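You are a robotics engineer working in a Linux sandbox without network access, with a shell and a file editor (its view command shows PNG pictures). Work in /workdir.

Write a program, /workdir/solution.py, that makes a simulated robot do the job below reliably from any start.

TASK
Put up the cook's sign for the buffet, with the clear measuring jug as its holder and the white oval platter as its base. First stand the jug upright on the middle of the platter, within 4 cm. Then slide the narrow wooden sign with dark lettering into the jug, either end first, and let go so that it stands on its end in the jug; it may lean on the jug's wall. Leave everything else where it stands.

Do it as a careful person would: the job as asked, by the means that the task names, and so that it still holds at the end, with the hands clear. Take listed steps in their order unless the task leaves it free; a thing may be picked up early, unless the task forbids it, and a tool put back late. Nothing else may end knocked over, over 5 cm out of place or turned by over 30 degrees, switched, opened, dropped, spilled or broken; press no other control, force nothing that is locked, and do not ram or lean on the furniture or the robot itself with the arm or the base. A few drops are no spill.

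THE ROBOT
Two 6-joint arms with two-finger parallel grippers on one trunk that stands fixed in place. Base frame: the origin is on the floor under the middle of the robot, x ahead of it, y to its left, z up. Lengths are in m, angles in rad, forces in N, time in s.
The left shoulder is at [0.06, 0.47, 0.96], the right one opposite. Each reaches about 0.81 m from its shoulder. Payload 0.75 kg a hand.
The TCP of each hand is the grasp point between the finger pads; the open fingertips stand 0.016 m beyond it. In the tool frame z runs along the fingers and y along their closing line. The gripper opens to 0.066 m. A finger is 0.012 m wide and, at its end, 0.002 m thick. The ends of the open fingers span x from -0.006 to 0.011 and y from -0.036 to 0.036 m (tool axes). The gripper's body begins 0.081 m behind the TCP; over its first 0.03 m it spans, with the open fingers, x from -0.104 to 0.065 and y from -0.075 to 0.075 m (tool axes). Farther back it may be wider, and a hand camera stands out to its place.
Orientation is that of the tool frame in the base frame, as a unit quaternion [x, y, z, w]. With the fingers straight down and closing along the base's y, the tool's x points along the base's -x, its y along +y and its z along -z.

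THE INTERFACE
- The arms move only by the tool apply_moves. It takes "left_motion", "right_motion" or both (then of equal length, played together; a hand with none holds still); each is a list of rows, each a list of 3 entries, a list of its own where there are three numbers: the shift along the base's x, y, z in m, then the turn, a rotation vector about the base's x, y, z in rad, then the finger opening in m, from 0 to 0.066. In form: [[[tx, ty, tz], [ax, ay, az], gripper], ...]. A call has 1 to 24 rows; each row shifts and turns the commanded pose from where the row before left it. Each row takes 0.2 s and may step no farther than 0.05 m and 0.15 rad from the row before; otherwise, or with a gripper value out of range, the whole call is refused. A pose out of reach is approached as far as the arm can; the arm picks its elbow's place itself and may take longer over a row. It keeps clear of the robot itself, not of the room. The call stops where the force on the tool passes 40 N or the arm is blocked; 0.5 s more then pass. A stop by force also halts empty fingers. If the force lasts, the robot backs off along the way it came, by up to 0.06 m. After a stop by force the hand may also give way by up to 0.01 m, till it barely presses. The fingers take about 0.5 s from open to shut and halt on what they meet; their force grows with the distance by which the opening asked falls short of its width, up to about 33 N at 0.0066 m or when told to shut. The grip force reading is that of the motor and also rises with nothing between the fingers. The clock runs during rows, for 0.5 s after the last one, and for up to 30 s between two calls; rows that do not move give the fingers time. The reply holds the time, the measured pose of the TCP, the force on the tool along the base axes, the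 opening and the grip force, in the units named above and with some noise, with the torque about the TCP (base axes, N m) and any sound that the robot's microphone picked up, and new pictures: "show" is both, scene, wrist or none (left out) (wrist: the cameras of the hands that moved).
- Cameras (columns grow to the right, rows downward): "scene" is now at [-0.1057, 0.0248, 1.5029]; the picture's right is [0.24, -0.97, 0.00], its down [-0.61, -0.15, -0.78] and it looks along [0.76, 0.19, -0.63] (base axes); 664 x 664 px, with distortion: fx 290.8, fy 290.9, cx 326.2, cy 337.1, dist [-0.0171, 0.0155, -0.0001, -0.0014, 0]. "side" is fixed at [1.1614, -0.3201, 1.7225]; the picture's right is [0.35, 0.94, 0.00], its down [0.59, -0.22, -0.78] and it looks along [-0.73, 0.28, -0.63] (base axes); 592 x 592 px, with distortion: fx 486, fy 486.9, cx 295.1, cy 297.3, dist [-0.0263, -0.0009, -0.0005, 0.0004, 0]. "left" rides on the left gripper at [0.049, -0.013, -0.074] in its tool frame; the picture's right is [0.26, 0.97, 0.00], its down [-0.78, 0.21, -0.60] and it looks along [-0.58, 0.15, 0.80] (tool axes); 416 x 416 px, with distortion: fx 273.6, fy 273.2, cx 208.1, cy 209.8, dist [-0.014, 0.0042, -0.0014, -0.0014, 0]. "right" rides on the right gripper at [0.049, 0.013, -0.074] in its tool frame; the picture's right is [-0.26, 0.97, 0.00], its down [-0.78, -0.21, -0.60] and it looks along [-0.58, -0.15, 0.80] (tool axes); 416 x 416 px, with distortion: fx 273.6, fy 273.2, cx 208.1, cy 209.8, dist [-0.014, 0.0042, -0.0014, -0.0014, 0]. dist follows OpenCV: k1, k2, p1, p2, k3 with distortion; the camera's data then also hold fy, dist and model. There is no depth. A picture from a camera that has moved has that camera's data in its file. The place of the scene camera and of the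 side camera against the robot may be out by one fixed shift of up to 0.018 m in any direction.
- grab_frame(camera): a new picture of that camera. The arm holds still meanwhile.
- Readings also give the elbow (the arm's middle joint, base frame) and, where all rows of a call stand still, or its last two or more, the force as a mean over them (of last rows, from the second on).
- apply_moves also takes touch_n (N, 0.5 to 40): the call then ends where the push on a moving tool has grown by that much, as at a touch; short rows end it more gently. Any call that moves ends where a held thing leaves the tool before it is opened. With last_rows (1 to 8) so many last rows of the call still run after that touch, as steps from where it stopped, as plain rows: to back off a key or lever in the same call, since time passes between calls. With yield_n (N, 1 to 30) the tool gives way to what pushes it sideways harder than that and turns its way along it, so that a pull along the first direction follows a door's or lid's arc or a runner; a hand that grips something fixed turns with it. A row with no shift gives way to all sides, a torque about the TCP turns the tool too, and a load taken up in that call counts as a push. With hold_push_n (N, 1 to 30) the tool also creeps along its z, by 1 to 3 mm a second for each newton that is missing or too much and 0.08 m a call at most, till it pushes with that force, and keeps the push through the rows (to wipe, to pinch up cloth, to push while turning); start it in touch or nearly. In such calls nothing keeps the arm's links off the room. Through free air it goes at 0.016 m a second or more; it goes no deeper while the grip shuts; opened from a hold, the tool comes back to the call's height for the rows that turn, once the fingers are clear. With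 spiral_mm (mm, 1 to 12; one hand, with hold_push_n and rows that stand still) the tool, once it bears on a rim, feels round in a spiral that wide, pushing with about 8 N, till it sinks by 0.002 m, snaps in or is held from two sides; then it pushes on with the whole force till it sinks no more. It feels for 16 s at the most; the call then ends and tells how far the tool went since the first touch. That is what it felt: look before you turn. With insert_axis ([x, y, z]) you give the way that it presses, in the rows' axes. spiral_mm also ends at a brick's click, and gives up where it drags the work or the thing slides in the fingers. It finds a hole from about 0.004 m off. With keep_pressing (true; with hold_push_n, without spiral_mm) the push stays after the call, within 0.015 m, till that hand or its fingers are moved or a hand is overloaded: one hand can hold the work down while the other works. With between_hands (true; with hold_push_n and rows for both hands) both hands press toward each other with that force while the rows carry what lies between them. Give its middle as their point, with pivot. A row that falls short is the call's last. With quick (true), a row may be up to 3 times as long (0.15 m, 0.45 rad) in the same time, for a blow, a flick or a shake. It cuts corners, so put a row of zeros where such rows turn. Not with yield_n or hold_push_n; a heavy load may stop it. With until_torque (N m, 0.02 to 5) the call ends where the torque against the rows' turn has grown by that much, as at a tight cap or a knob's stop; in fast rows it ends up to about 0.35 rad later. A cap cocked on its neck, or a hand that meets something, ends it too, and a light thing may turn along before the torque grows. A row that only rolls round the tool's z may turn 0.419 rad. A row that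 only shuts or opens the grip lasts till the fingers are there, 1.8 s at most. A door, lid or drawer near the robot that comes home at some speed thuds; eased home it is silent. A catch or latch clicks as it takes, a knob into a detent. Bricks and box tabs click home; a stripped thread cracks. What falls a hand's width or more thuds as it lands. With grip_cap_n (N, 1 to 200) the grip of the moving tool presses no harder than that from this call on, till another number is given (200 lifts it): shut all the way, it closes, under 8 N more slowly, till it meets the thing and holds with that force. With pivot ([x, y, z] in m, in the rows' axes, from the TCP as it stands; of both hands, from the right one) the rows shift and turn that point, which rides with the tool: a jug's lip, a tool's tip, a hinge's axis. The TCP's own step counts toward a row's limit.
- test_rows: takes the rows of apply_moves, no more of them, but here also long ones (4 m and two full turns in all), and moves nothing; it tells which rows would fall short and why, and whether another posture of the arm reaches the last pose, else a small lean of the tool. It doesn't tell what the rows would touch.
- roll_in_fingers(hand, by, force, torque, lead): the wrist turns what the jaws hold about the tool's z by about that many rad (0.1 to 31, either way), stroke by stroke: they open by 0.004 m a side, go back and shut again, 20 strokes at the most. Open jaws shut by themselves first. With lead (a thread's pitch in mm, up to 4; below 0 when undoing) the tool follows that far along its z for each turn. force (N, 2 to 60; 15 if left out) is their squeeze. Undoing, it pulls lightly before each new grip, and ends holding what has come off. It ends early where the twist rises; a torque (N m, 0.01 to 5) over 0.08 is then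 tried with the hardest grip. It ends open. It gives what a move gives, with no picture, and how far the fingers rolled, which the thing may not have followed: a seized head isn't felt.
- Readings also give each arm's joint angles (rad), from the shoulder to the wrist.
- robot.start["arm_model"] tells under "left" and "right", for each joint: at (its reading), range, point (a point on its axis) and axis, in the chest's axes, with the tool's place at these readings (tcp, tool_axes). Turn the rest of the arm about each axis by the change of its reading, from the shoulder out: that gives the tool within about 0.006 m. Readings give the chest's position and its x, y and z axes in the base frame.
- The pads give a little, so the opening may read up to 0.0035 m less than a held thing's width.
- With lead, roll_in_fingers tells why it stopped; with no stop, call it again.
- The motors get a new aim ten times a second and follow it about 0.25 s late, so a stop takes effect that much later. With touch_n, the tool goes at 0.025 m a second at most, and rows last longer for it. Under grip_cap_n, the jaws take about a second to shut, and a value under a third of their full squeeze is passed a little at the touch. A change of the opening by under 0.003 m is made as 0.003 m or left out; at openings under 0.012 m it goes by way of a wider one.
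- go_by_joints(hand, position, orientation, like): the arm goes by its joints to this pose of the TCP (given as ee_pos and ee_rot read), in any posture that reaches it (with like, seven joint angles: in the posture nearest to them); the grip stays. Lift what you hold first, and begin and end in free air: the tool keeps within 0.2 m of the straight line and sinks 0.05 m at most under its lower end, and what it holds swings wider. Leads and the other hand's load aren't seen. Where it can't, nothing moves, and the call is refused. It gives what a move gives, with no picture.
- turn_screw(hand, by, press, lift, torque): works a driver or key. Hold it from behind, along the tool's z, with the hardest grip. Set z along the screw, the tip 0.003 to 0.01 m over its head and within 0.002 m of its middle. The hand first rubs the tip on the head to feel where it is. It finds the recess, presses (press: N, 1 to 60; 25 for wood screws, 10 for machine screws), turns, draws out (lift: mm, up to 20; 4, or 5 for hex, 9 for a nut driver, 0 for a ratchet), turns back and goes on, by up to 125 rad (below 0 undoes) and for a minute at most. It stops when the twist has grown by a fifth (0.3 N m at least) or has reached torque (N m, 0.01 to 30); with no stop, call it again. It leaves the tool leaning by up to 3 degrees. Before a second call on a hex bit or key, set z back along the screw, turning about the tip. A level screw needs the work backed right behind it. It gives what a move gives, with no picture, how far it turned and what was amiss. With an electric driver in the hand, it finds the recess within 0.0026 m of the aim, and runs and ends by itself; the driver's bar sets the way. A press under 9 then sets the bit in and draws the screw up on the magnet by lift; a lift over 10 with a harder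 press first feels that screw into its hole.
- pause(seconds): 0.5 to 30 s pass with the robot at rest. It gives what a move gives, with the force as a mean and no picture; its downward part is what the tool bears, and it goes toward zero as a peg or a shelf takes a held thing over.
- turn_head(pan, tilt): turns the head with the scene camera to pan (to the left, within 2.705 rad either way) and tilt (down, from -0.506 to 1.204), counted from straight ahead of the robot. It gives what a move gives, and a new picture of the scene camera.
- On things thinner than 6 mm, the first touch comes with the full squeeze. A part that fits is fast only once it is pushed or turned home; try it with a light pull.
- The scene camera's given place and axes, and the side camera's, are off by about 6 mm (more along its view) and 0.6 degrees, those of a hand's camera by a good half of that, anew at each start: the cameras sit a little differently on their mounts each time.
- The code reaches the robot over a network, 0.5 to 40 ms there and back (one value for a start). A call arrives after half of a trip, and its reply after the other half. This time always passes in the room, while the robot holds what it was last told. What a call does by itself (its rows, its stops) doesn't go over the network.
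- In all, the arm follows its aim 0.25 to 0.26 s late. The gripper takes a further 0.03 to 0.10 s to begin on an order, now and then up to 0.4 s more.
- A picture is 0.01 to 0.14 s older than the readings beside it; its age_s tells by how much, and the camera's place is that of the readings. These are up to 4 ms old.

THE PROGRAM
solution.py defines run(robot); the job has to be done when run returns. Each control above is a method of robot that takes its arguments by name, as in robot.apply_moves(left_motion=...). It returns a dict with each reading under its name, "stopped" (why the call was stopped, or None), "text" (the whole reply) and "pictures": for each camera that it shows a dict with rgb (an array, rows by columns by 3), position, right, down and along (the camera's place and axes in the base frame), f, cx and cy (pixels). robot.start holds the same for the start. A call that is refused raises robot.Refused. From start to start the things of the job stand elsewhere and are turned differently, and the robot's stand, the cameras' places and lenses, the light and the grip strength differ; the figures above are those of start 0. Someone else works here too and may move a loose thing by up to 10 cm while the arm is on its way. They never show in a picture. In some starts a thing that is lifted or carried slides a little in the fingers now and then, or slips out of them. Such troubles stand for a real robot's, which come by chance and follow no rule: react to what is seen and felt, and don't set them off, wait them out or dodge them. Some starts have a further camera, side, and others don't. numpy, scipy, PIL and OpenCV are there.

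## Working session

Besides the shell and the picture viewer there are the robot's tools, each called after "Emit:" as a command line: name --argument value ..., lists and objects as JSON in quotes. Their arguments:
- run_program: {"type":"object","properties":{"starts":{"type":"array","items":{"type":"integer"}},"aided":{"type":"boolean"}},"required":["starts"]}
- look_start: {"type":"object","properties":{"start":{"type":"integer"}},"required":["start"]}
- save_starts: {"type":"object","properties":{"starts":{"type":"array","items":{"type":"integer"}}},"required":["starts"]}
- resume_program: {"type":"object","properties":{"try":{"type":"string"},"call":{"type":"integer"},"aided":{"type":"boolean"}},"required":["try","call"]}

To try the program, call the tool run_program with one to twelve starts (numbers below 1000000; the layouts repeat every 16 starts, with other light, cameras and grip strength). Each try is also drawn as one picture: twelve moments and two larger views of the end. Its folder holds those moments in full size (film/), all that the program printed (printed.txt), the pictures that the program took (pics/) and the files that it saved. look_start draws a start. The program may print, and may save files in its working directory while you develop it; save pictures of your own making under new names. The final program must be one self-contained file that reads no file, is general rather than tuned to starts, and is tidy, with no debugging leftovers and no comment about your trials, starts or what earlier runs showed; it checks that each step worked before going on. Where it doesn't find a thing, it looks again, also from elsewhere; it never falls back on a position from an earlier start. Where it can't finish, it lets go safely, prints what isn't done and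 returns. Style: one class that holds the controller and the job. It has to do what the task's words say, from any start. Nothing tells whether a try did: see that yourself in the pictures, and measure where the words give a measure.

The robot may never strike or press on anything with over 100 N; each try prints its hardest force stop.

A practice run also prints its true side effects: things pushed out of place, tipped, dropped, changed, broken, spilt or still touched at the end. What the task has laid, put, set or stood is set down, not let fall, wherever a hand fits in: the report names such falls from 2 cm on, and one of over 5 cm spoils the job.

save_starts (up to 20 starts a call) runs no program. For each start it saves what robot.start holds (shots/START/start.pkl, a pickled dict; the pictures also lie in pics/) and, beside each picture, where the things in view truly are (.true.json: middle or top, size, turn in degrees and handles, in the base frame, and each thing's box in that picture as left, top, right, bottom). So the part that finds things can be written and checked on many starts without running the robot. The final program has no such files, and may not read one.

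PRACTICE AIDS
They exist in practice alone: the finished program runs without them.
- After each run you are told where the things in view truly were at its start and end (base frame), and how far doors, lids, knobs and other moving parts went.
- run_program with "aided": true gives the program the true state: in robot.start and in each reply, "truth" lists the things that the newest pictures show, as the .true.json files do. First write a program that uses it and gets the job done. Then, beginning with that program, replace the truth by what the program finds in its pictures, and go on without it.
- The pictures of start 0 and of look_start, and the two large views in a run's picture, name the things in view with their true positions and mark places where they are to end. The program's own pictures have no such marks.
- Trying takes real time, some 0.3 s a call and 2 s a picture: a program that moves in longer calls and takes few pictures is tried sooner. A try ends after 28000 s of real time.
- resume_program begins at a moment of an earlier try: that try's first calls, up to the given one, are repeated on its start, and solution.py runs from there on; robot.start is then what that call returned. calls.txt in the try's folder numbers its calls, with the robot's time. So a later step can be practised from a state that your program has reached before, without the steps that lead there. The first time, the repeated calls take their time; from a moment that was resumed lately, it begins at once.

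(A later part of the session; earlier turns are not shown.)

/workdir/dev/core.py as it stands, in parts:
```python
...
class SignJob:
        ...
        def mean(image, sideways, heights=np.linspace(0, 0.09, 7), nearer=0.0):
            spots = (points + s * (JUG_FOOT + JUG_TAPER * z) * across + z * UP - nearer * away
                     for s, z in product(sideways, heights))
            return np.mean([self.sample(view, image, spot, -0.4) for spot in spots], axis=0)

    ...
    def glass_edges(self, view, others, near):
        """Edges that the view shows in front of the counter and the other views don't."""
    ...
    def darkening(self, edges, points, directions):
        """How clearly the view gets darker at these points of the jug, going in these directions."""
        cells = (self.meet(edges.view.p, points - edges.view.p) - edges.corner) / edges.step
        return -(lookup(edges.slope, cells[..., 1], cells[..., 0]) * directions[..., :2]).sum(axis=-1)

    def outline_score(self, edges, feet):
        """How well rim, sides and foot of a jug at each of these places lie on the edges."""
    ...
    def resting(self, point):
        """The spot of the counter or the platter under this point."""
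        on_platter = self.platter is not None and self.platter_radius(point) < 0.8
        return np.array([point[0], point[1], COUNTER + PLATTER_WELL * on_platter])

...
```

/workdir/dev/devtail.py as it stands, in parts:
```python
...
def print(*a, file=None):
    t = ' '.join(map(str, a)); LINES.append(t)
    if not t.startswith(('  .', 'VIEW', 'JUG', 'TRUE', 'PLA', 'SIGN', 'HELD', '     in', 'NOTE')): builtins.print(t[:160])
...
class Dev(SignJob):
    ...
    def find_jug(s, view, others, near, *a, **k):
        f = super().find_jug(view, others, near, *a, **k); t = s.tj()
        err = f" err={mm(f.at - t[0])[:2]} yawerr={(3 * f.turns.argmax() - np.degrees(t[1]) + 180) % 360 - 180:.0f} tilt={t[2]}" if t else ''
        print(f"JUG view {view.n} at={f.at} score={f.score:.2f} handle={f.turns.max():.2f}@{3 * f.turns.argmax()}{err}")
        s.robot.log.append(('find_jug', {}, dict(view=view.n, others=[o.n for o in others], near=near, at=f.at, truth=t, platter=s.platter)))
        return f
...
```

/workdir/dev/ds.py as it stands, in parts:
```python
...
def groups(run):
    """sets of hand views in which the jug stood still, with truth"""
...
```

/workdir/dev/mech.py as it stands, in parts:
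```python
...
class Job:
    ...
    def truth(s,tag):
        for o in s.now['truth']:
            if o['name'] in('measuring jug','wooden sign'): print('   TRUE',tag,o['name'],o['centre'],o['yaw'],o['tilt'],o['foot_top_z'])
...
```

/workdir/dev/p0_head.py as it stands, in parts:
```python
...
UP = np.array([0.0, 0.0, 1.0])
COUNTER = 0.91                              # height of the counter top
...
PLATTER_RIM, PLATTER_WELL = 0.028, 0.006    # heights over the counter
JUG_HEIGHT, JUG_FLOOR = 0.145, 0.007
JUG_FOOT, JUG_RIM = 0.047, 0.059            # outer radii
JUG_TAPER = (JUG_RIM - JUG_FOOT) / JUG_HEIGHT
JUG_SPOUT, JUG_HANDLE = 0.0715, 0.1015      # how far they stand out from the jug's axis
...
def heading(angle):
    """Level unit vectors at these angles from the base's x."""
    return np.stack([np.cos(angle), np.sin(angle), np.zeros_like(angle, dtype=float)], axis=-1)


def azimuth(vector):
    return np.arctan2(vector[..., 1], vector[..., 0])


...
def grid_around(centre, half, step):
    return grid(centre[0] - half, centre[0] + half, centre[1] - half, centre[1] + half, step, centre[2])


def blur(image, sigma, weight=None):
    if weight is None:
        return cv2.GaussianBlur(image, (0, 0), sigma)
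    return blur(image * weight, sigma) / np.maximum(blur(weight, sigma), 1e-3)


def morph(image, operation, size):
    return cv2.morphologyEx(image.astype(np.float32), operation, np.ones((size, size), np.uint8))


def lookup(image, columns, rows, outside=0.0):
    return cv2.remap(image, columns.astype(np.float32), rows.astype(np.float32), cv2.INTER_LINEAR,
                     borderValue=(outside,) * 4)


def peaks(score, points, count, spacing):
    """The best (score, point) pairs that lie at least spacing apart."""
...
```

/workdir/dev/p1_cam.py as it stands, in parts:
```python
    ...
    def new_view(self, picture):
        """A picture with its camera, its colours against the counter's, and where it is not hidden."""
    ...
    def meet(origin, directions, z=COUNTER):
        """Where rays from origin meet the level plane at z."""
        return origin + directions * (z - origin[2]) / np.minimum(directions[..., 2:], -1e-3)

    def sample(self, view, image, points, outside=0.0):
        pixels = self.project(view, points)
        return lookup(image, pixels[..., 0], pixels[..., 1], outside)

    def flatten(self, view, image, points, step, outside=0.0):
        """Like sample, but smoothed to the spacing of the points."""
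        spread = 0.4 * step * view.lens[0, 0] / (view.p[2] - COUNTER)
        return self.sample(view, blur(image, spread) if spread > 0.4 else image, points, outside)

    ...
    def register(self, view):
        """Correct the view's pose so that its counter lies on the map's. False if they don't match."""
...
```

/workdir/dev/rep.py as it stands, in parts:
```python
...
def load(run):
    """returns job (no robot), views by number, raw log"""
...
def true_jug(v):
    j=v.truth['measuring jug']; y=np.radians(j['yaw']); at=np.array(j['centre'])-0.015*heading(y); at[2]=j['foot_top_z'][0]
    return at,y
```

```bash
cd /workdir/dev; cat rep.py ds.py mkds.py t14.py t15.py moved.py offline.py; ls /workdir/runs; df -h /workdir | tail -1; free -m
```

```text
import pickle, sys, numpy as np, cv2
sys.path.insert(0,'/workdir/dev')
import importlib
rd=lambda n: open('/workdir/dev/'+n).read()
exec(rd('p0_head.py')+'\nclass SignJob:\n'+rd('p1_cam.py')+rd('p2_find.py')+rd('p3_arm.py')+rd('p4_job.py'))
np.set_printoptions(precision=3, suppress=True, linewidth=200)
class Rob:
    pass
def load(run):
    """returns job (no robot), views by number, raw log"""
    log=pickle.load(open(f'/workdir/runs/{run}/log.pkl','rb'))
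    job=SignJob.__new__(SignJob); job.robot=Rob(); job.robot.start=log[0][2]; job.now=log[0][2]
    job.arms={h:job.model_arm(h) for h in ('left','right')}; job.platter=job.jug=job.sign=None
    job.map=job.new_view(log[0][2]['pictures']['scene']); job.map.n=0; job.map.cam='scene'
    views={0:job.map}; n=0; truth={o['name']:o for o in log[0][2].get('truth') or []}; job.map.truth=dict(truth)
    last=[e for e in log if e[0]=='view'][-1][2]['map']; job.map.p,job.map.R=last
    for name,kw,r in log[1:]:
        if name=='view':
            if kw['n']>0: v=views[kw['n']]; v.p,v.R,v.q,v.read=r['p'],r['R'],r['q'],r['read']; v.ok=r['ok']
        elif name in('find_jug','note'): pass
        else:
            n+=1
            for o in r.get('truth') or []: truth[o['name']]=o
            for cam,pic in (r.get('pictures') or {}).items():
                v=job.new_view(pic); v.n=n; v.cam=cam; v.truth=dict(truth); views[n]=v
                if cam=='scene':
                    v.p=v.read_p+job.map.p-job.map.read_p; v.R=v.read_R@job.map.read_R.T@job.map.R
    return job,views,log
def true_jug(v):
    j=v.truth['measuring jug']; y=np.radians(j['yaw']); at=np.array(j['centre'])-0.015*heading(y); at[2]=j['foot_top_z'][0]
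    return at,y
import sys,glob,os; sys.path.insert(0,'/workdir/dev')
from rep import *
def groups(run):
    """sets of hand views in which the jug stood still, with truth"""
    job,views,log=load(run); out=[]; cur=[]
    for n in sorted(views):
        v=views[n]
        if v.cam=='scene' or not getattr(v,'ok',False) or 'measuring jug' not in v.truth: continue
        at,y=true_jug(v)
        if v.truth['measuring jug']['tilt']>1: continue
        # lookouts only: jug rim centre near the aim point
        d=(at+.125*UP-v.p)@v.R
        if abs(d[2]-.24)>.035 or abs(d[0])>.035 or abs(d[1]+.072)>.035: continue
        if cur and apart(true_jug(cur[-1])[0],at)>0.001: out.append(cur); cur=[]
        if all(np.linalg.norm(v.p-o.p)>0.012 for o in cur): cur.append(v)
    out.append(cur)
    return job,[g for g in out if len(g)>=3]
from ds import *
import pickle
out=pickle.load(open('ds.pkl','rb')) if os.path.exists('ds.pkl') else {}
for run in sys.argv[1:]:
    run=run.split('/')[-1]
    if run in out: continue
    job,gs=groups(run)
    for g in gs:
        del g[13:]
        for v in g: job.register(v)
    out[run]=(vars(job.map),[[vars(v) for v in g] for g in gs[:3]]); print(run,[[v.n for v in g] for g in gs])
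pickle.dump(out,open('ds.pkl','wb'))
from ds import *
job,gs=groups(sys.argv[1]); g=gs[0]; print([v.n for v in g])
H=W=416; px=np.dstack(np.meshgrid(np.arange(W),np.arange(H))).reshape(-1,2); tiles=[]
for v in g[:int(sys.argv[2])]:
    pts=job.meet(v.p,job.rays(v,px)@v.R.T).reshape(H,W,3); st=[]
    ch=np.float32([1.5,-.8,.3])
    for o in g[:4]:
        if o is v: continue
        r=v.tone@ch-job.sample(o,o.tone@ch,pts); u=job.sample(o,o.clear,pts)>.99
        r-=np.median(r[u&(v.clear>0)]); st.append(np.where(u,r,np.nan))
    r=np.nan_to_num(np.nanmedian(st,axis=0)); gi=cv2.cvtColor(np.clip(150+r*450,0,255).astype(np.uint8),cv2.COLOR_GRAY2BGR)
    tiles.append(np.vstack([v.rgb[:300,:,::-1].astype(np.uint8),gi[:300]]))
rows=[np.hstack(tiles[i:i+3]) for i in range(0,len(tiles)-2,3)]
cv2.imwrite('/tmp/a.png',np.vstack(rows))
from ds import *
import pickle,time
D=pickle.load(open('ds.pkl','rb')); job=SignJob.__new__(SignJob); job.platter=None
m,gs=D[sys.argv[1]]; job.map=Thing(**m); g=[Thing(**v) for v in gs[0]]
ch=np.float32([1.5,-.8,.3]); tiles=[]
def predict(own,behind,usable,sig=14):
    gx,gy=np.gradient(behind); 
    basis=np.dstack([behind,gx,gy,*np.gradient(gx),np.gradient(gy,axis=1)])
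    fine=np.dstack([own,basis]); fine=(fine-blur(fine,4))*usable[...,None]
    small=lambda a: blur(cv2.resize(a,None,fx=1/8,fy=1/8,interpolation=cv2.INTER_AREA),sig/8)
    fine[...,0]-=fine[...,1]
    w=1/(1+blur(fine[...,0]**2,2)/0.03**2)
    G=small((fine[...,1:,None]*fine[...,None,:]*w[...,None,None]).reshape(own.shape+(-1,))); G=G.reshape(G.shape[:2]+(6,7))
    c=np.linalg.solve(G[...,1:]+2e-6*np.eye(6),G[...,:1])[...,0].astype(np.float32)
    c=cv2.resize(c,own.shape[::-1]); 
    basis[...,0]-=blur(behind,4,usable)
    return behind+(c*basis).sum(axis=2)
for v in g[:3]:
    near=true_jug(v)[0]; step=0.0012
    pts=grid_around(job.meet(v.p,near+.1*UP-v.p),0.25,step)
    flat=lambda s:(blur(job.flatten(s,s.tone@ch,pts,step),1.0),job.sample(s,s.clear*(1-s.olive),pts)>.99)
    own,ou=flat(v); col=[]
    for mode in (0,1):
        st=[]
        for o in g[:4]:
            if o is v: continue
            b,u=flat(o); u=morph(u&ou,cv2.MORPH_ERODE,7); t=time.time()
            r=own-(predict(own,b,u) if mode else b); r-=np.median(r[u>0]); st.append(np.where(u>0,r,np.nan))
        r=np.nan_to_num(np.nanmean(st,axis=0)); col.append(np.clip(140+r*600,0,255).astype(np.uint8)[::-1,::-1])
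    tiles.append(np.vstack(col))
print(time.time()-t)
cv2.imwrite('/tmp/a.png',np.hstack(tiles))
import sys,pickle,numpy as np
np.set_printoptions(precision=3, suppress=True, linewidth=200)
for run in sys.argv[1:]:
    log=pickle.load(open(f'{run}/log.pkl','rb')); last={}; n=0; prev=log[0][2]
    for name,kw,r in log:
        if name in('view','find_jug','note'): continue
        n+=name!='start'
        for o in r.get('truth') or []:
            if o['name'] not in('measuring jug','wooden sign','serving platter'): continue
            c=np.array(o['centre']); b=last.get(o['name']); last[o['name']]=(c,n,o['yaw'])
            now=r if 'time' in r else prev
            if b and np.linalg.norm(c-b[0])>0.012 and min(now['left_opening'],now['right_opening'],prev['left_opening'],prev['right_opening'])>0.045:
                h='right' if (kw.get('hand')=='right' or 'right_motion' in kw) else 'left'
                print(run.split('/')[-1],o['name'][-7:],'calls',b[1],n,name,h,b[0],'->',c,f'{np.linalg.norm(c-b[0]):.3f}','yaw',b[2],o['yaw'],'t',now['time'],'tcp dist',np.linalg.norm(prev[h+'_ee_pos']-b[0]).round(3),np.linalg.norm(now[h+'_ee_pos']-b[0]).round(3))
        if 'time' in r: prev=r
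import pickle, json, sys, time
src=open('p0_head.py').read()+'\nclass Eye:\n'+open('p1_cam.py').read()+open('p2_find.py').read()
exec(src)
np.set_printoptions(precision=3,suppress=True,linewidth=200)
002_start0
003_start0
007_start0
008_start1
008_start10
008_start3
008_start9
009_start10
009_start2
009_start4
009_start7
/dev/vda        252G  3.0G   79G   4% /
               total        used        free      shared  buff/cache   available
Mem:            3984         339        2971          13         902        3645
Swap:              0           0           0
```

View /workdir/start0/pics/000_scene.png

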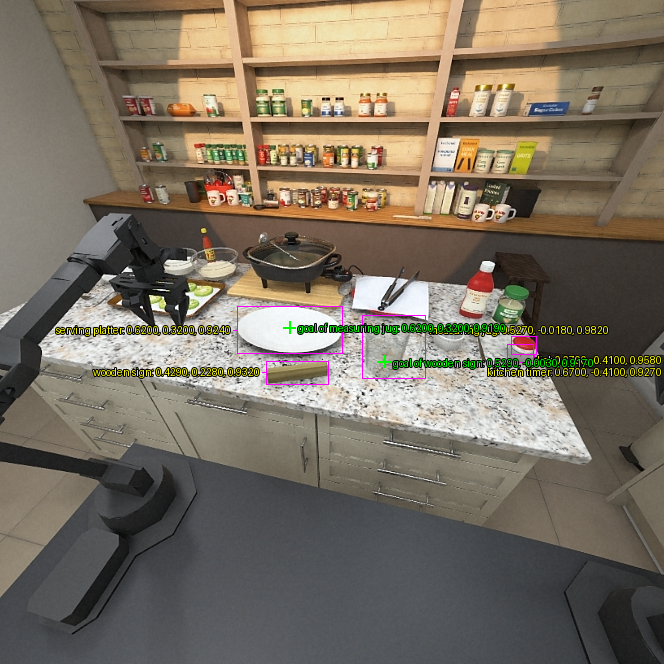

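```bash
cd /workdir/dev; python3 - <<'E'
import pickle,numpy as np
D=pickle.load(open('ds.pkl','rb'))
out={}
for k,(m,gs) in D.items():
    print(k,[[ (v['n'],v['cam'][0]) for v in g] for g in gs])
    def slim(v):
        v=dict(v); v['rgb']=v['rgb'].astype(np.uint8)
        for x in('tone','olive','clear'): v.pop(x)
        return v
    out[k]=(slim(m),[[slim(v) for v in g] for g in gs])
pickle.dump(out,open('ds_slim.pkl','wb'))
E
rm ds.pkl; ls -la ds_slim.pkl
cat > mkds.py <<'E'
from ds import *
import pickle
out=pickle.load(open('ds_slim.pkl','rb'))
def slim(v):
    v=dict(vars(v)); v['rgb']=v['rgb'].astype(np.uint8)
    for x in('tone','olive','clear'): v.pop(x)
    return v
for run in sys.argv[1:]:
    run=run.rstrip('/').split('/')[-1]
    if run in out: continue
    job,gs=groups(run)
    for g in gs:
        del g[13:]
        for v in g: job.register(v)
    out[run]=(slim(job.map),[[slim(v) for v in g] for g in gs[:3]]); print(run,[[v.n for v in g] for g in gs])
pickle.dump(out,open('ds_slim.pkl','wb'))
E
cat >> ds.py <<'E'
def fat(job,d):
    pic=dict(rgb=d['rgb'],position=d['p'],right=d['R'][:,0],down=d['R'][:,1],along=d['R'][:,2],f=d['lens'][0,0],fy=d['lens'][1,1],cx=d['lens'][0,2],cy=d['lens'][1,2],dist=d['dist'])
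    v=job.new_view(pic)
    for k in d:
        if k!='rgb': setattr(v,k,d[k])
    return v
def sets(only=None):
    import pickle
    D=pickle.load(open('/workdir/dev/ds_slim.pkl','rb'))
    for k,(m,gs) in D.items():
        if only and k not in only: continue
        job=SignJob.__new__(SignJob); job.platter=None; job.map=fat(job,m)
        for i,g in enumerate(gs):
            g=[fat(job,v) for v in g]; t=g[0].truth['serving platter']
            job.platter=Thing(at=np.array([*t['centre'][:2],COUNTER+PLATTER_WELL]),yaw=np.radians(t['yaw']))
            yield k,i,job,g
E
```

```text
008_start1 [[(4, 'l'), (6, 'l'), (8, 'l'), (10, 'l'), (15, 'l'), (17, 'l'), (22, 'r'), (24, 'r'), (26, 'r'), (28, 'r'), (32, 'r'), (34, 'r'), (39, 'l')]]
008_start10 [[(4, 'r'), (6, 'r'), (8, 'r'), (10, 'r'), (14, 'r'), (16, 'r')]]
008_start3 [[(4, 'l'), (6, 'l'), (8, 'l'), (14, 'l'), (19, 'r'), (21, 'r'), (23, 'r'), (25, 'r'), (30, 'r'), (32, 'r'), (37, 'r')]]
008_start9 [[(4, 'l'), (6, 'l'), (8, 'l'), (10, 'l')]]
009_start10 [[(4, 'r'), (6, 'r'), (8, 'r'), (10, 'r'), (14, 'r'), (16, 'r')], [(46, 'l'), (48, 'l'), (78, 'l'), (80, 'l')]]
009_start2 [[(4, 'l'), (6, 'l'), (8, 'l'), (13, 'l'), (15, 'l'), (20, 'r'), (22, 'r'), (24, 'r'), (26, 'r'), (31, 'r'), (33, 'r')]]
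009_start4 [[(4, 'l'), (6, 'l'), (8, 'l'), (10, 'l'), (15, 'l'), (17, 'l'), (22, 'r'), (24, 'r'), (26, 'r'), (28, 'r'), (33, 'r'), (35, 'r'), (40, 'r')], [(64, 'l'), (66, 'l'), (80, 'l'), (82, 'l')]]
009_start7 [[(4, 'l'), (6, 'l'), (8, 'l'), (10, 'l'), (15, 'l'), (17, 'l'), (22, 'r'), (24, 'r'), (26, 'r'), (28, 'r'), (33, 'r'), (35, 'r')]]
-rw-r--r-- 1 agent agent 54597964 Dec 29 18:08 ds_slim.pkl
```

```bash
cd /workdir/dev; cat > t16.py <<'E'
from ds import *
import time
def ratio(job,v,others,near,step=0.001):
    pts=grid_around(job.meet(v.p,near+.1*UP-v.p),0.27,step)
    flat=lambda s:(job.flatten(s,s.tone,pts,step),job.sample(s,s.clear*(1-s.olive),pts)>.99)
    own,ou=flat(v); st=[]
    for o in others:
        b,u=flat(o); u=morph(u&ou,cv2.MORPH_ERODE,5)>0
        # mask other's jug
        r=blur(own,0.8)-blur(b,0.8)
        m=np.zeros(u.shape,np.uint8); out=heading(np.linspace(0,6.28,30))
        hull=np.vstack([near+.05*out,near+.062*out+.145*UP]); c=((job.meet(o.p,hull-o.p)-pts[0,0])/step)[:,1::-1]
        cv2.fillConvexPoly(m,cv2.convexHull(c.astype(np.int32)),1); 
        if u.sum()<100: continue
        r-=np.median(r[u],axis=0); u&=m==0
        st.append(np.where(u[...,None],r,np.nan))
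    import warnings
    with warnings.catch_warnings():
        warnings.simplefilter('ignore'); r=np.nanmedian(st,axis=0)
    return r.astype(np.float32),pts[0,0],step
def samp(job,v,R,P):
    r,c,step=R; cells=(job.meet(v.p,P-v.p)-c)/step
    return lookup(r,cells[...,1],cells[...,0],np.nan)
if __name__=='__main__':
    side=[];wall=[];top=[];ws=[]
    for k,i,job,g in sets():
        if len(g)<6: continue
        at,y=true_jug(g[0])
        f=[job.find_jug(v,[o for o in g[:5] if o is not v],at,0.03) for v in g[:4]]
        at2=np.median([x.at for x in f],axis=0); print(k,at,at2-at,np.degrees(y),[round(x.score,2) for x in f]); at=at2
        for v in g:
            R=ratio(job,v,[o for o in g if o is not v],at)
            z,r=np.meshgrid(np.arange(.16,-.005,-.0005),np.arange(-.09,.12,.0005),indexing='ij')
            P=at+r[...,None]*heading(y)+z[...,None]*UP
            d=at+.1*UP+.09*heading(y)-v.p; d/=np.linalg.norm(d); ws.append(abs(d@heading(y+np.pi/2)))
            side.append(samp(job,v,R,P))
            z,a=np.meshgrid(np.arange(.16,-.005,-.0005),np.arange(0,2*np.pi,.008),indexing='ij')
            wall.append(samp(job,v,R,at+(JUG_FOOT+JUG_TAPER*z[...,None])*heading(a+y)+z[...,None]*UP))
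            b,r=np.meshgrid(np.arange(-.08,.08,.0005),np.arange(-.09,.12,.0005),indexing='ij')
            top.append([samp(job,v,R,at+r[...,None]*heading(y)+b[...,None]*heading(y+np.pi/2)+h*UP) for h in (.145,.128)])
    side=np.array(side);ws=np.array(ws); print(np.sort(ws).round(2))
    im=lambda a:np.clip(170+np.nan_to_num(np.nanmean(a,axis=0))*500,0,255).astype(np.uint8)[...,::-1]
    top=np.array(top)
    A=np.hstack([im(side[ws>.4]),im(wall)]); B=np.hstack([im(top[:,0]),im(top[:,1])]); B=np.pad(B,((0,0),(0,A.shape[1]-B.shape[1]),(0,0)))
    cv2.imwrite('/tmp/a.png',np.vstack([A,B]))
E
rm -f /tmp/a.png; time python3 t16.py 2>&1 | grep -v Warn
```

```text
  im=lambda a:np.clip(170+np.nan_to_num(np.nanmean(a,axis=0))*500,0,255).astype(np.uint8)[...,::-1]
008_start1 [0.415 0.031 0.91 ] [-0.006  0.001  0.   ] -16.0 [0.4, 0.43, 0.57, 0.6]
008_start10 [ 0.43  -0.214  0.91 ] [-0.003  0.001  0.   ] -121.0 [0.41, 0.4, 0.41, 0.59]
008_start3 [ 0.48  -0.148  0.91 ] [0.007 0.002 0.   ] -131.0 [0.46, 0.37, 0.38, 0.35]
009_start10 [ 0.43  -0.214  0.91 ] [-0.004  0.001  0.   ] -121.0 [0.46, 0.4, 0.43, 0.59]
009_start2 [ 0.54  -0.084  0.91 ] [0.005 0.004 0.   ] -111.0 [0.44, 0.4, 0.43, 0.44]
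009_start4 [ 0.544 -0.022  0.91 ] [0.008 0.01  0.   ] 66.0 [0.25, 0.37, 0.32, 0.41]
009_start7 [ 0.563 -0.008  0.91 ] [0.006 0.004 0.   ] 42.0 [0.34, 0.28, 0.47, 0.41]
[0.   0.   0.01 0.01 0.02 0.03 0.04 0.05 0.05 0.06 0.06 0.06 0.08 0.1  0.11 0.11 0.11 0.13 0.14 0.14 0.15 0.15 0.15 0.15 0.16 0.16 0.17 0.18 0.18 0.18 0.19 0.19 0.21 0.21 0.24 0.24 0.29 0.29 0.29
 0.31 0.31 0.31 0.32 0.33 0.34 0.36 0.36 0.37 0.38 0.38 0.39 0.39 0.4  0.43 0.45 0.48 0.49 0.49 0.5  0.51 0.52 0.54 0.55 0.56 0.56 0.57 0.59 0.59 0.6  0.6  0.65 0.65]
real	1m29.827s
user	1m23.343s
sys	0m6.101s
```

View /tmp/a.png

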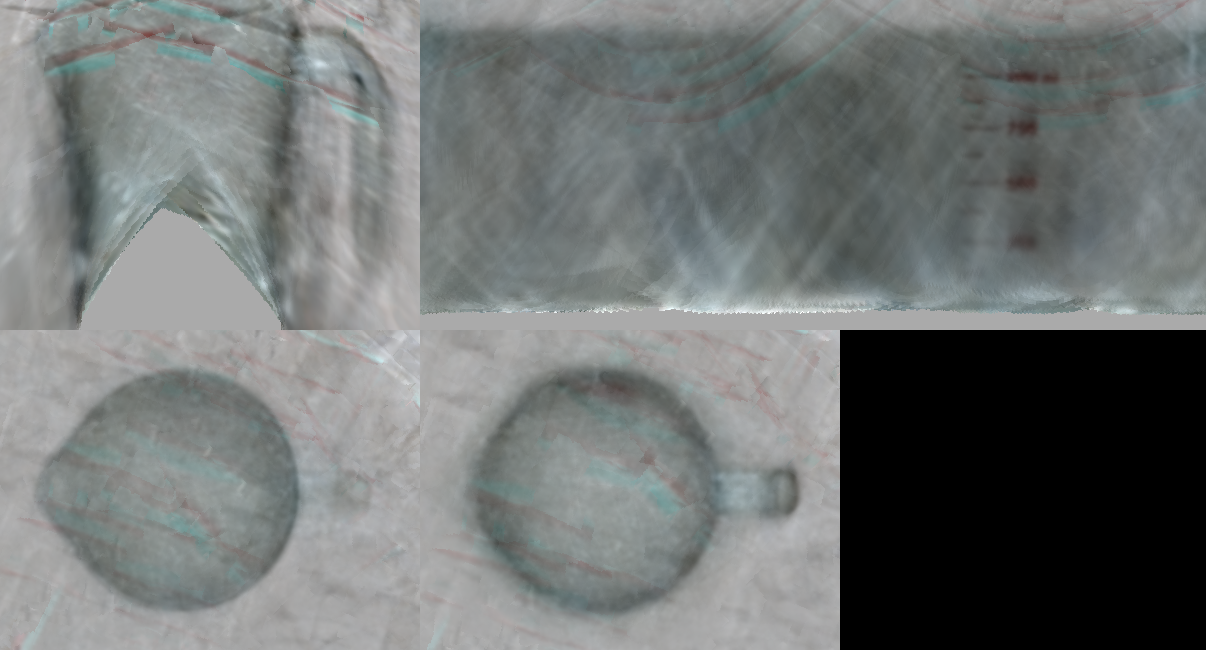

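```bash
cd /workdir/dev; cat > t17.py <<'E'
from ds import *
import time,pickle
def likeness(own,behind,usable):
    rows,columns=np.gradient(behind)
    basis=np.dstack([behind-blur(behind,4,usable),rows,columns,*np.gradient(rows),np.gradient(columns,axis=1)])
    miss=own-behind; miss=(miss-blur(miss,4,usable))*usable
    weighted=basis*(usable/(1+blur(miss**2,2)/0.03**2))[...,None]
    sums=(weighted[...,None]*np.dstack([miss,basis])[...,None,:]).reshape(own.shape+(-1,))
    sums=blur(cv2.resize(sums,None,fx=1/8,fy=1/8,interpolation=cv2.INTER_AREA),1.8); sums=sums.reshape(sums.shape[:2]+(6,7))
    shares=np.linalg.solve(sums[...,1:]+2e-6*np.eye(6),sums[...,:1])[...,0].astype(np.float32)
    return behind+(cv2.resize(shares,own.shape[::-1])*basis).sum(axis=2)
def edges(self,view,others,near,sig=1.1,fit=True):
    step = max(0.0012, 0.8 * (view.p[2] - COUNTER) / view.lens[0, 0])
    points = grid_around(self.meet(view.p, near + 0.1 * UP - view.p), 0.27, step)
    def flat(source):
        usable = self.sample(source, source.clear * (1 - source.olive), points) > 0.99
        return blur(self.flatten(source, source.tone @ np.float32([1.5, -0.8, 0.3]), points, step), sig), usable
    own, own_usable = flat(view)
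    total, weights = np.zeros(own.shape + (2,), np.float32), np.zeros_like(own)
    for other in others:
        behind, usable = flat(other)
        usable = morph(usable & own_usable, cv2.MORPH_ERODE, 7)
        slope = np.dstack(np.gradient(own - (likeness(own,behind,usable) if fit else behind)))
        power = (slope ** 2).sum(axis=2)
        noise = blur(np.minimum(power, 0.02 ** 2), 6, usable) + 0.001 ** 2
        weight = usable * 1e-6 / noise
        total += slope * (weight / np.sqrt(power + 2 * noise))[..., None]
        weights += weight
    return Thing(view=view, slope=total / (weights[..., None] + 1e-6), corner=points[0, 0], step=step)
def place(self,e,near,half=.02):
    at=near
    for size, step in ((half, 0.002), (0.004, 0.0005)):
        feet = grid_around(self.resting(at), size, step).reshape(-1, 3)
        score, at = peaks(self.outline_score(e, feet), feet, 1, 0)[0]
    return at,score
if __name__=='__main__':
    out=[]
    for k,i,job,g in sets():
        at,y=true_jug(g[0]); E=[]; t=time.time()
        for j,v in enumerate(g):
            same=[o for o in g if o.cam==v.cam and o is not v][:3]
            e=edges(job,v,same+[job.map],at); a,s=place(job,e,at); s0=place(job,edges(job,v,same+[job.map],at,1.3,False),at)[1]
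            e.view=Thing(p=v.p,cam=v.cam,n=v.n); e.at=a; e.score=s; e.s0=s0; e.slope=e.slope.astype(np.float16); E.append(e)
        print(k,i,[f'{e.s0:.2f}>{e.score:.2f}' for e in E],np.std([e.at for e in E],axis=0)[:2]*1000,(time.time()-t)/len(g))
        out.append((k,i,y,E))
    pickle.dump(out,open('/tmp/edges.pkl','wb'))
E
time python3 t17.py
```

```text
008_start1 0 ['0.40>0.41', '0.41>0.43', '0.54>0.56', '0.56>0.59', '0.35>0.36', '0.34>0.36', '0.44>0.45', '0.38>0.40', '0.37>0.39', '0.43>0.43', '0.23>0.25', '0.35>0.36', '0.32>0.32'] [1.336 1.398] 0.4668584420130803
008_start10 0 ['0.42>0.43', '0.40>0.41', '0.41>0.41', '0.56>0.57', '0.31>0.31', '0.33>0.34'] [1.404 0.534] 0.36163191000620526
008_start3 0 ['0.45>0.46', '0.33>0.34', '0.35>0.36', '0.35>0.38', '0.40>0.41', '0.43>0.43', '0.35>0.37', '0.51>0.53', '0.31>0.32', '0.24>0.24', '0.34>0.35'] [0.763 1.213] 0.44250323555686255
008_start9 0 ['0.44>0.45', '0.30>0.32', '0.43>0.44', '0.44>0.44'] [1.346 1.173] 0.3750298023223877
009_start10 0 ['0.46>0.47', '0.40>0.42', '0.42>0.43', '0.58>0.60', '0.31>0.33', '0.32>0.34'] [1.181 0.707] 0.48082486788431805
009_start10 1 ['0.26>0.25', '0.40>0.41', '0.27>0.27', '0.36>0.36'] [1.061 1.431] 0.4574891924858093
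009_start2 0 ['0.44>0.43', '0.38>0.39', '0.42>0.44', '0.45>0.46', '0.43>0.46', '0.24>0.25', '0.29>0.29', '0.35>0.37', '0.41>0.43', '0.34>0.35', '0.44>0.46'] [2.112 1.245] 0.4749710126356645
009_start4 0 ['0.27>0.27', '0.33>0.34', '0.41>0.42', '0.40>0.42', '0.33>0.34', '0.46>0.49', '0.24>0.25', '0.27>0.30', '0.40>0.40', '0.34>0.35', '0.37>0.38', '0.48>0.49', '0.33>0.34'] [2.065 1.158] 0.41811262644254243
009_start4 1 ['0.35>0.37', '0.25>0.27', '0.34>0.34', '0.32>0.33'] [0.217 0.415] 0.3648368716239929
009_start7 0 ['0.33>0.34', '0.27>0.29', '0.54>0.55', '0.42>0.44', '0.43>0.43', '0.53>0.53', '0.37>0.37', '0.29>0.30', '0.44>0.46', '0.33>0.34', '0.30>0.31', '0.56>0.57'] [1.726 1.146] 0.45728925863901776
real	0m39.824s
user	0m33.734s
sys	0m6.667s
```

```bash
cd /workdir/dev; cat > t18.py <<'E'
from ds import *
import pickle
D=pickle.load(open('/tmp/edges.pkl','rb')); job=SignJob.__new__(SignJob)
z,r=np.meshgrid(np.arange(.16,.0,-.0005),np.arange(.05,.125,.0005),indexing='ij')
tiles=[]
acc={}
for k,i,y,E in D:
    for e in E:
        e.slope=e.slope.astype(np.float32); out=heading(y); ac=heading(y+np.pi/2)
        for w in (.008,.0095,.011,.0125):
            for s in (1,-1):
                P=e.at+r[...,None]*out+z[...,None]*UP+s*w*ac
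                acc.setdefault(w,[]).append(job.darkening(e,P,-s*ac))
        P=e.at+r[...,None]*out+z[...,None]*UP
        acc.setdefault('end',[]).append(job.darkening(e,P,-out))
T=[np.clip(128+np.mean(a,axis=0)*400,0,255).astype(np.uint8) for a in acc.values()]
print([ (k,np.mean(a,axis=0).max().round(2)) for k,a in acc.items()])
top=[]
b,r=np.meshgrid(np.arange(-.04,.04,.0005),np.arange(-.09,.12,.0005),indexing='ij')
for h in (.145,.135,.128,.12):
    A=[]
    for k,i,y,E in D:
        for e in E:
            P=e.at+r[...,None]*heading(y)+b[...,None]*heading(y+np.pi/2)+h*UP
            A.append([job.darkening(e,P,heading(y)),job.darkening(e,P,heading(y+np.pi/2))])
    A=np.mean(A,axis=0); top.append(np.clip(np.dstack([128+A[0]*300,128+0*A[0],128+A[1]*300]),0,255).astype(np.uint8))
A=cv2.cvtColor(cv2.resize(np.hstack(T),None,fx=1.5,fy=1.5),cv2.COLOR_GRAY2BGR); B=np.vstack([np.hstack(top[:2]),np.hstack(top[2:])])
B=np.pad(B,((0,0),(0,A.shape[1]-B.shape[1]),(0,0)))
cv2.imwrite('/tmp/a.png',np.vstack([A,B]))
E
rm -f /tmp/a.png; python3 t18.py
```

```text
[(0.008, np.float64(0.15)), (0.0095, np.float64(0.24)), (0.011, np.float64(0.28)), (0.0125, np.float64(0.32)), ('end', np.float64(0.37))]
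```

View /tmp/a.png

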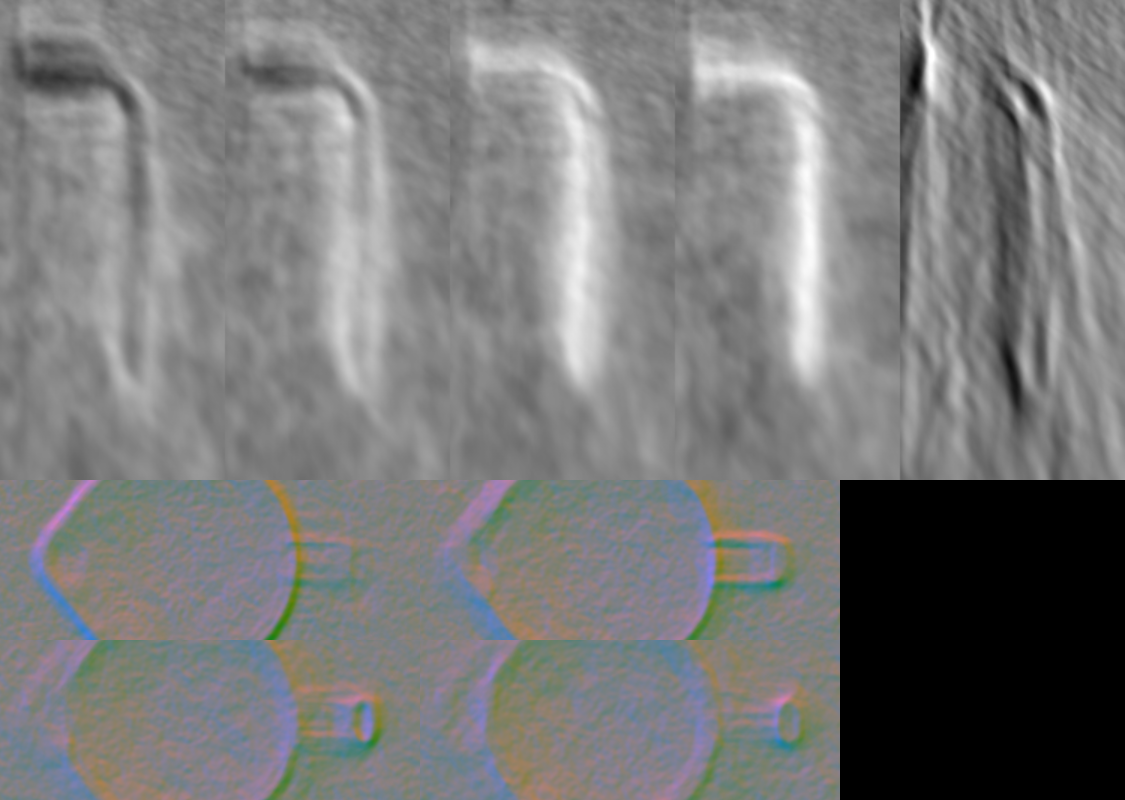

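```bash
cd /workdir/dev; cat > t19.py <<'E'
from ds import *
import pickle,time,itertools
YAWS=np.radians(np.arange(0,360,3))
def parts(self,edges,foot,yaws=YAWS,A=0.0118,B=0.0065):
    view=edges.view
    out = heading(yaws)[:, None]; across = np.cross(UP, out)
    bar = np.array([(r,.136) for r in (.064,.069,.074,.079)]+[(.084,.134),(.089,.130),(.0925,.124)]+[(.0935, z) for z in np.linspace(0.115, 0.04, 9)])
    line = foot + bar[:, :1] * out + bar[:, 1:] * UP
    along = np.gradient(line, axis=1)
    thick = np.cross(along / np.linalg.norm(along, axis=-1, keepdims=True), across)
    normal = np.cross(along, line - view.p)
    a,b=A*(normal*across).sum(-1,keepdims=True),B*(normal*thick).sum(-1,keepdims=True)
    half=(A*a*across+B*b*thick)/np.hypot(a,b)
    normal = heading(azimuth(normal))
    handle = (self.darkening(edges, line + half, -normal) + self.darkening(edges, line - half, normal))/2
    aside=np.linspace(-.42,.42,15); radius=JUG_RIM+(JUG_SPOUT-JUG_RIM)*np.exp(-(aside/.37)**2)
    out=heading(yaws[:,None]+np.pi+aside); lip=foot+radius[:,None]*out+JUG_HEIGHT*UP
    normal=heading(azimuth(np.gradient(lip,axis=1))-np.pi/2)
    face=np.tanh(((view.p-foot)@np.diag([1,1,0])*-out).sum(-1)/.015+(JUG_FOOT+JUG_TAPER*(view.p-foot)[2])/.015)
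    face2=np.tanh((((lip-view.p)*normal).sum(-1)+np.where(True,.4*(view.p-lip)[...,2],0))/.015)
    sp=self.darkening(edges,lip,-normal); ring=self.darkening(edges,foot+JUG_RIM*out+JUG_HEIGHT*UP,-out)
    red=view.tone@np.float32([1,-.5,-.5]); 
    red=np.clip(red-np.maximum(0,view.tone[...,1]-view.tone[...,2])*1.0,-.1,.3)
    def wall(zs,da):
        z,a=[x.ravel() for x in np.meshgrid(zs,da)]
        return self.sample(view,red,foot+(JUG_FOOT+JUG_TAPER*z[:,None])*heading(yaws[:,None]+a)+z[:,None]*UP).mean(1)
    da=np.radians([-88,-84,-80]); zs=np.array([.122,.0965,.069,.0395])
    marks=wall(zs,da)-wall(np.r_[zs+.012,zs-.012],da)
    return dict(top=handle[:,:7].mean(1),bar=handle[:,7:].mean(1),sp=(sp*face2).mean(1),ring=(ring*face).mean(1),marks=marks)
if __name__=='__main__':
    out=[]
    for k,i,job,g in sets():
        at,y=true_jug(g[0])
        for cam in('left','right'):
            vs=[v for v in g if v.cam==cam]
            for n in (2,3,4,6):
                if len(vs)<n: continue
                P=[]
                for v in vs[:n]:
                    e=job.glass_edges(v,[o for o in vs[:n] if o is not v]+[job.map],at); a=at
                    for size, step in ((.02, 0.002), (0.004, 0.0005)):
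                        feet = grid_around(job.resting(a), size, step).reshape(-1, 3); score, a = peaks(job.outline_score(e, feet), feet, 1, 0)[0]
                    P.append(parts(job,e,a,YAWS+y))
                out.append((k,i,cam,n,P))
    pickle.dump(out,open('/tmp/parts.pkl','wb'))
E
cat > t20.py <<'E'
import pickle,numpy as np
D=pickle.load(open('/tmp/parts.pkl','rb'))
idx=np.arange(120); off=(idx*3+180)%360-180; near=abs(off)<=9; far=abs(off)>=21; far180=far&(abs(off)<=159)
def ev(w,show=False):
    res={}
    for k,i,cam,n,P in D:
        s=np.mean([sum(c*p[x] for x,c in w.items()) for p in P],axis=0)
        res.setdefault(n,[]).append((s[near].max()-s[far].max(),s[near].max(),off[s.argmax()],s.std()))
    print(w)
    for n,r in res.items():
        r=np.array(r); print('  ',n,'ok',(r[:,0]>0).sum(),'/',len(r),'margin/std min %.2f med %.2f'%((r[:,0]/r[:,3]).min(),np.median(r[:,0]/r[:,3])),'peak %.2f'%np.median(r[:,1]),(r[:,2].astype(int).tolist(),r[:,0].round(2).tolist()) if show else '')
for x in('top','bar','sp','marks'): ev({x:1})
ev(dict(ring=-1)); ev(dict(sp=1,ring=-1)); ev(dict(top=1,bar=1)); ev(dict(top=1,bar=1,sp=1,ring=-.7),1); ev(dict(top=1,bar=1,sp=1,ring=-.7,marks=5),1)
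E
time python3 t19.py; python3 t20.py
```

```text
{'top': 1}
   2 ok 12 / 15 margin/std min -2.09 med 1.35 peak 0.28 
   3 ok 13 / 15 margin/std min -2.08 med 3.32 peak 0.29 
   4 ok 14 / 15 margin/std min -1.80 med 3.10 peak 0.25 
   6 ok 9 / 10 margin/std min -0.35 med 5.53 peak 0.31 
{'bar': 1}
   2 ok 14 / 15 margin/std min -1.98 med 3.46 peak 0.45 
   3 ok 14 / 15 margin/std min -2.72 med 4.02 peak 0.36 
   4 ok 14 / 15 margin/std min -2.45 med 4.70 peak 0.36 
   6 ok 10 / 10 margin/std min 2.53 med 5.40 peak 0.38 
{'sp': 1}
   2 ok 11 / 15 margin/std min -0.67 med 1.48 peak 0.31 
   3 ok 13 / 15 margin/std min -1.36 med 2.21 peak 0.29 
   4 ok 14 / 15 margin/std min -1.25 med 2.44 peak 0.33 
   6 ok 10 / 10 margin/std min 1.99 med 3.26 peak 0.33 
{'marks': 1}
   2 ok 5 / 15 margin/std min -4.60 med -0.47 peak 0.00 
   3 ok 6 / 15 margin/std min -3.78 med -0.95 peak 0.00 
   4 ok 7 / 15 margin/std min -4.25 med -0.13 peak 0.00 
   6 ok 5 / 10 margin/std min -1.88 med 0.01 peak 0.00 
{'ring': -1}
   2 ok 11 / 15 margin/std min -1.73 med 0.35 peak -0.03 
   3 ok 11 / 15 margin/std min -1.56 med 0.46 peak -0.05 
   4 ok 12 / 15 margin/std min -1.34 med 0.65 peak -0.04 
   6 ok 8 / 10 margin/std min -0.73 med 0.68 peak -0.07 
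{'sp': 1, 'ring': -1}
   2 ok 13 / 15 margin/std min -1.03 med 1.38 peak 0.26 
   3 ok 14 / 15 margin/std min -0.40 med 1.34 peak 0.17 
   4 ok 15 / 15 margin/std min 0.40 med 1.70 peak 0.23 
   6 ok 10 / 10 margin/std min 0.19 med 2.15 peak 0.25 
{'top': 1, 'bar': 1}
   2 ok 14 / 15 margin/std min -0.77 med 3.64 peak 0.74 
   3 ok 15 / 15 margin/std min 0.56 med 4.35 peak 0.58 
   4 ok 15 / 15 margin/std min 1.40 med 5.64 peak 0.67 
   6 ok 10 / 10 margin/std min 1.98 med 6.53 peak 0.68 
{'top': 1, 'bar': 1, 'sp': 1, 'ring': -0.7}
   2 ok 15 / 15 margin/std min 1.10 med 3.49 peak 0.92 ([0, 0, 0, 0, 0, -6, 0, 0, 0, 3, 3, 0, 0, 3, 0], [1.02, 0.7, 0.72, 1.73, 1.35, 0.24, 1.03, 0.95, 0.7, 0.74, 0.61, 0.82, 0.52, 0.68, 0.7])
   3 ok 15 / 15 margin/std min 2.22 med 3.70 peak 0.85 ([0, 0, 0, 0, 0, -6, 0, 0, 0, 3, 3, 0, 0, 3, 0], [1.25, 0.98, 0.83, 1.76, 1.42, 0.35, 0.91, 1.07, 0.63, 0.68, 0.62, 0.92, 0.58, 0.35, 0.55])
   4 ok 15 / 15 margin/std min 2.77 med 3.80 peak 0.86 ([0, 0, 0, 0, 0, 0, 0, 0, 0, 3, 3, 0, 0, 0, 0], [1.32, 0.89, 0.81, 1.4, 1.22, 0.44, 0.87, 1.06, 0.54, 0.6, 0.64, 1.01, 0.63, 0.54, 0.6])
   6 ok 10 / 10 margin/std min 3.11 med 5.00 peak 0.96 ([0, 0, 0, 0, 0, 0, 3, 0, 3, 0], [1.24, 0.83, 1.09, 1.1, 1.06, 0.51, 0.72, 1.26, 0.69, 0.77])
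{'top': 1, 'bar': 1, 'sp': 1, 'ring': -0.7, 'marks': 5}
   2 ok 15 / 15 margin/std min 1.07 med 3.81 peak 0.98 ([0, 0, 0, 0, 0, -6, 0, 0, 0, 3, 3, 0, 0, 3, 0], [1.03, 0.67, 0.72, 1.85, 1.34, 0.23, 1.03, 0.95, 0.61, 0.72, 1.07, 0.82, 0.48, 1.08, 0.85])
   3 ok 15 / 15 margin/std min 2.52 med 3.84 peak 0.91 ([0, 0, 0, 0, 0, -6, 0, 0, 0, 3, 3, 0, 0, 3, 0], [1.24, 0.97, 0.84, 1.8, 1.42, 0.44, 0.91, 1.08, 0.59, 0.57, 1.18, 1.21, 0.55, 0.8, 0.81])
   4 ok 15 / 15 margin/std min 2.23 med 4.46 peak 0.93 ([0, 0, 0, 0, 0, 0, 0, 0, 0, 3, 3, 0, 0, 0, 0], [1.35, 0.88, 0.81, 1.35, 1.21, 0.57, 0.87, 1.06, 0.52, 0.44, 1.16, 1.28, 0.61, 0.99, 0.87])
   6 ok 10 / 10 margin/std min 2.42 med 5.10 peak 1.04 ([0, 0, 0, 0, 0, 0, 3, 0, 3, 0], [1.27, 0.83, 1.09, 1.08, 1.05, 0.42, 1.11, 1.44, 1.09, 0.93])
real	0m45.885s
user	0m43.083s
sys	0m4.261s
```

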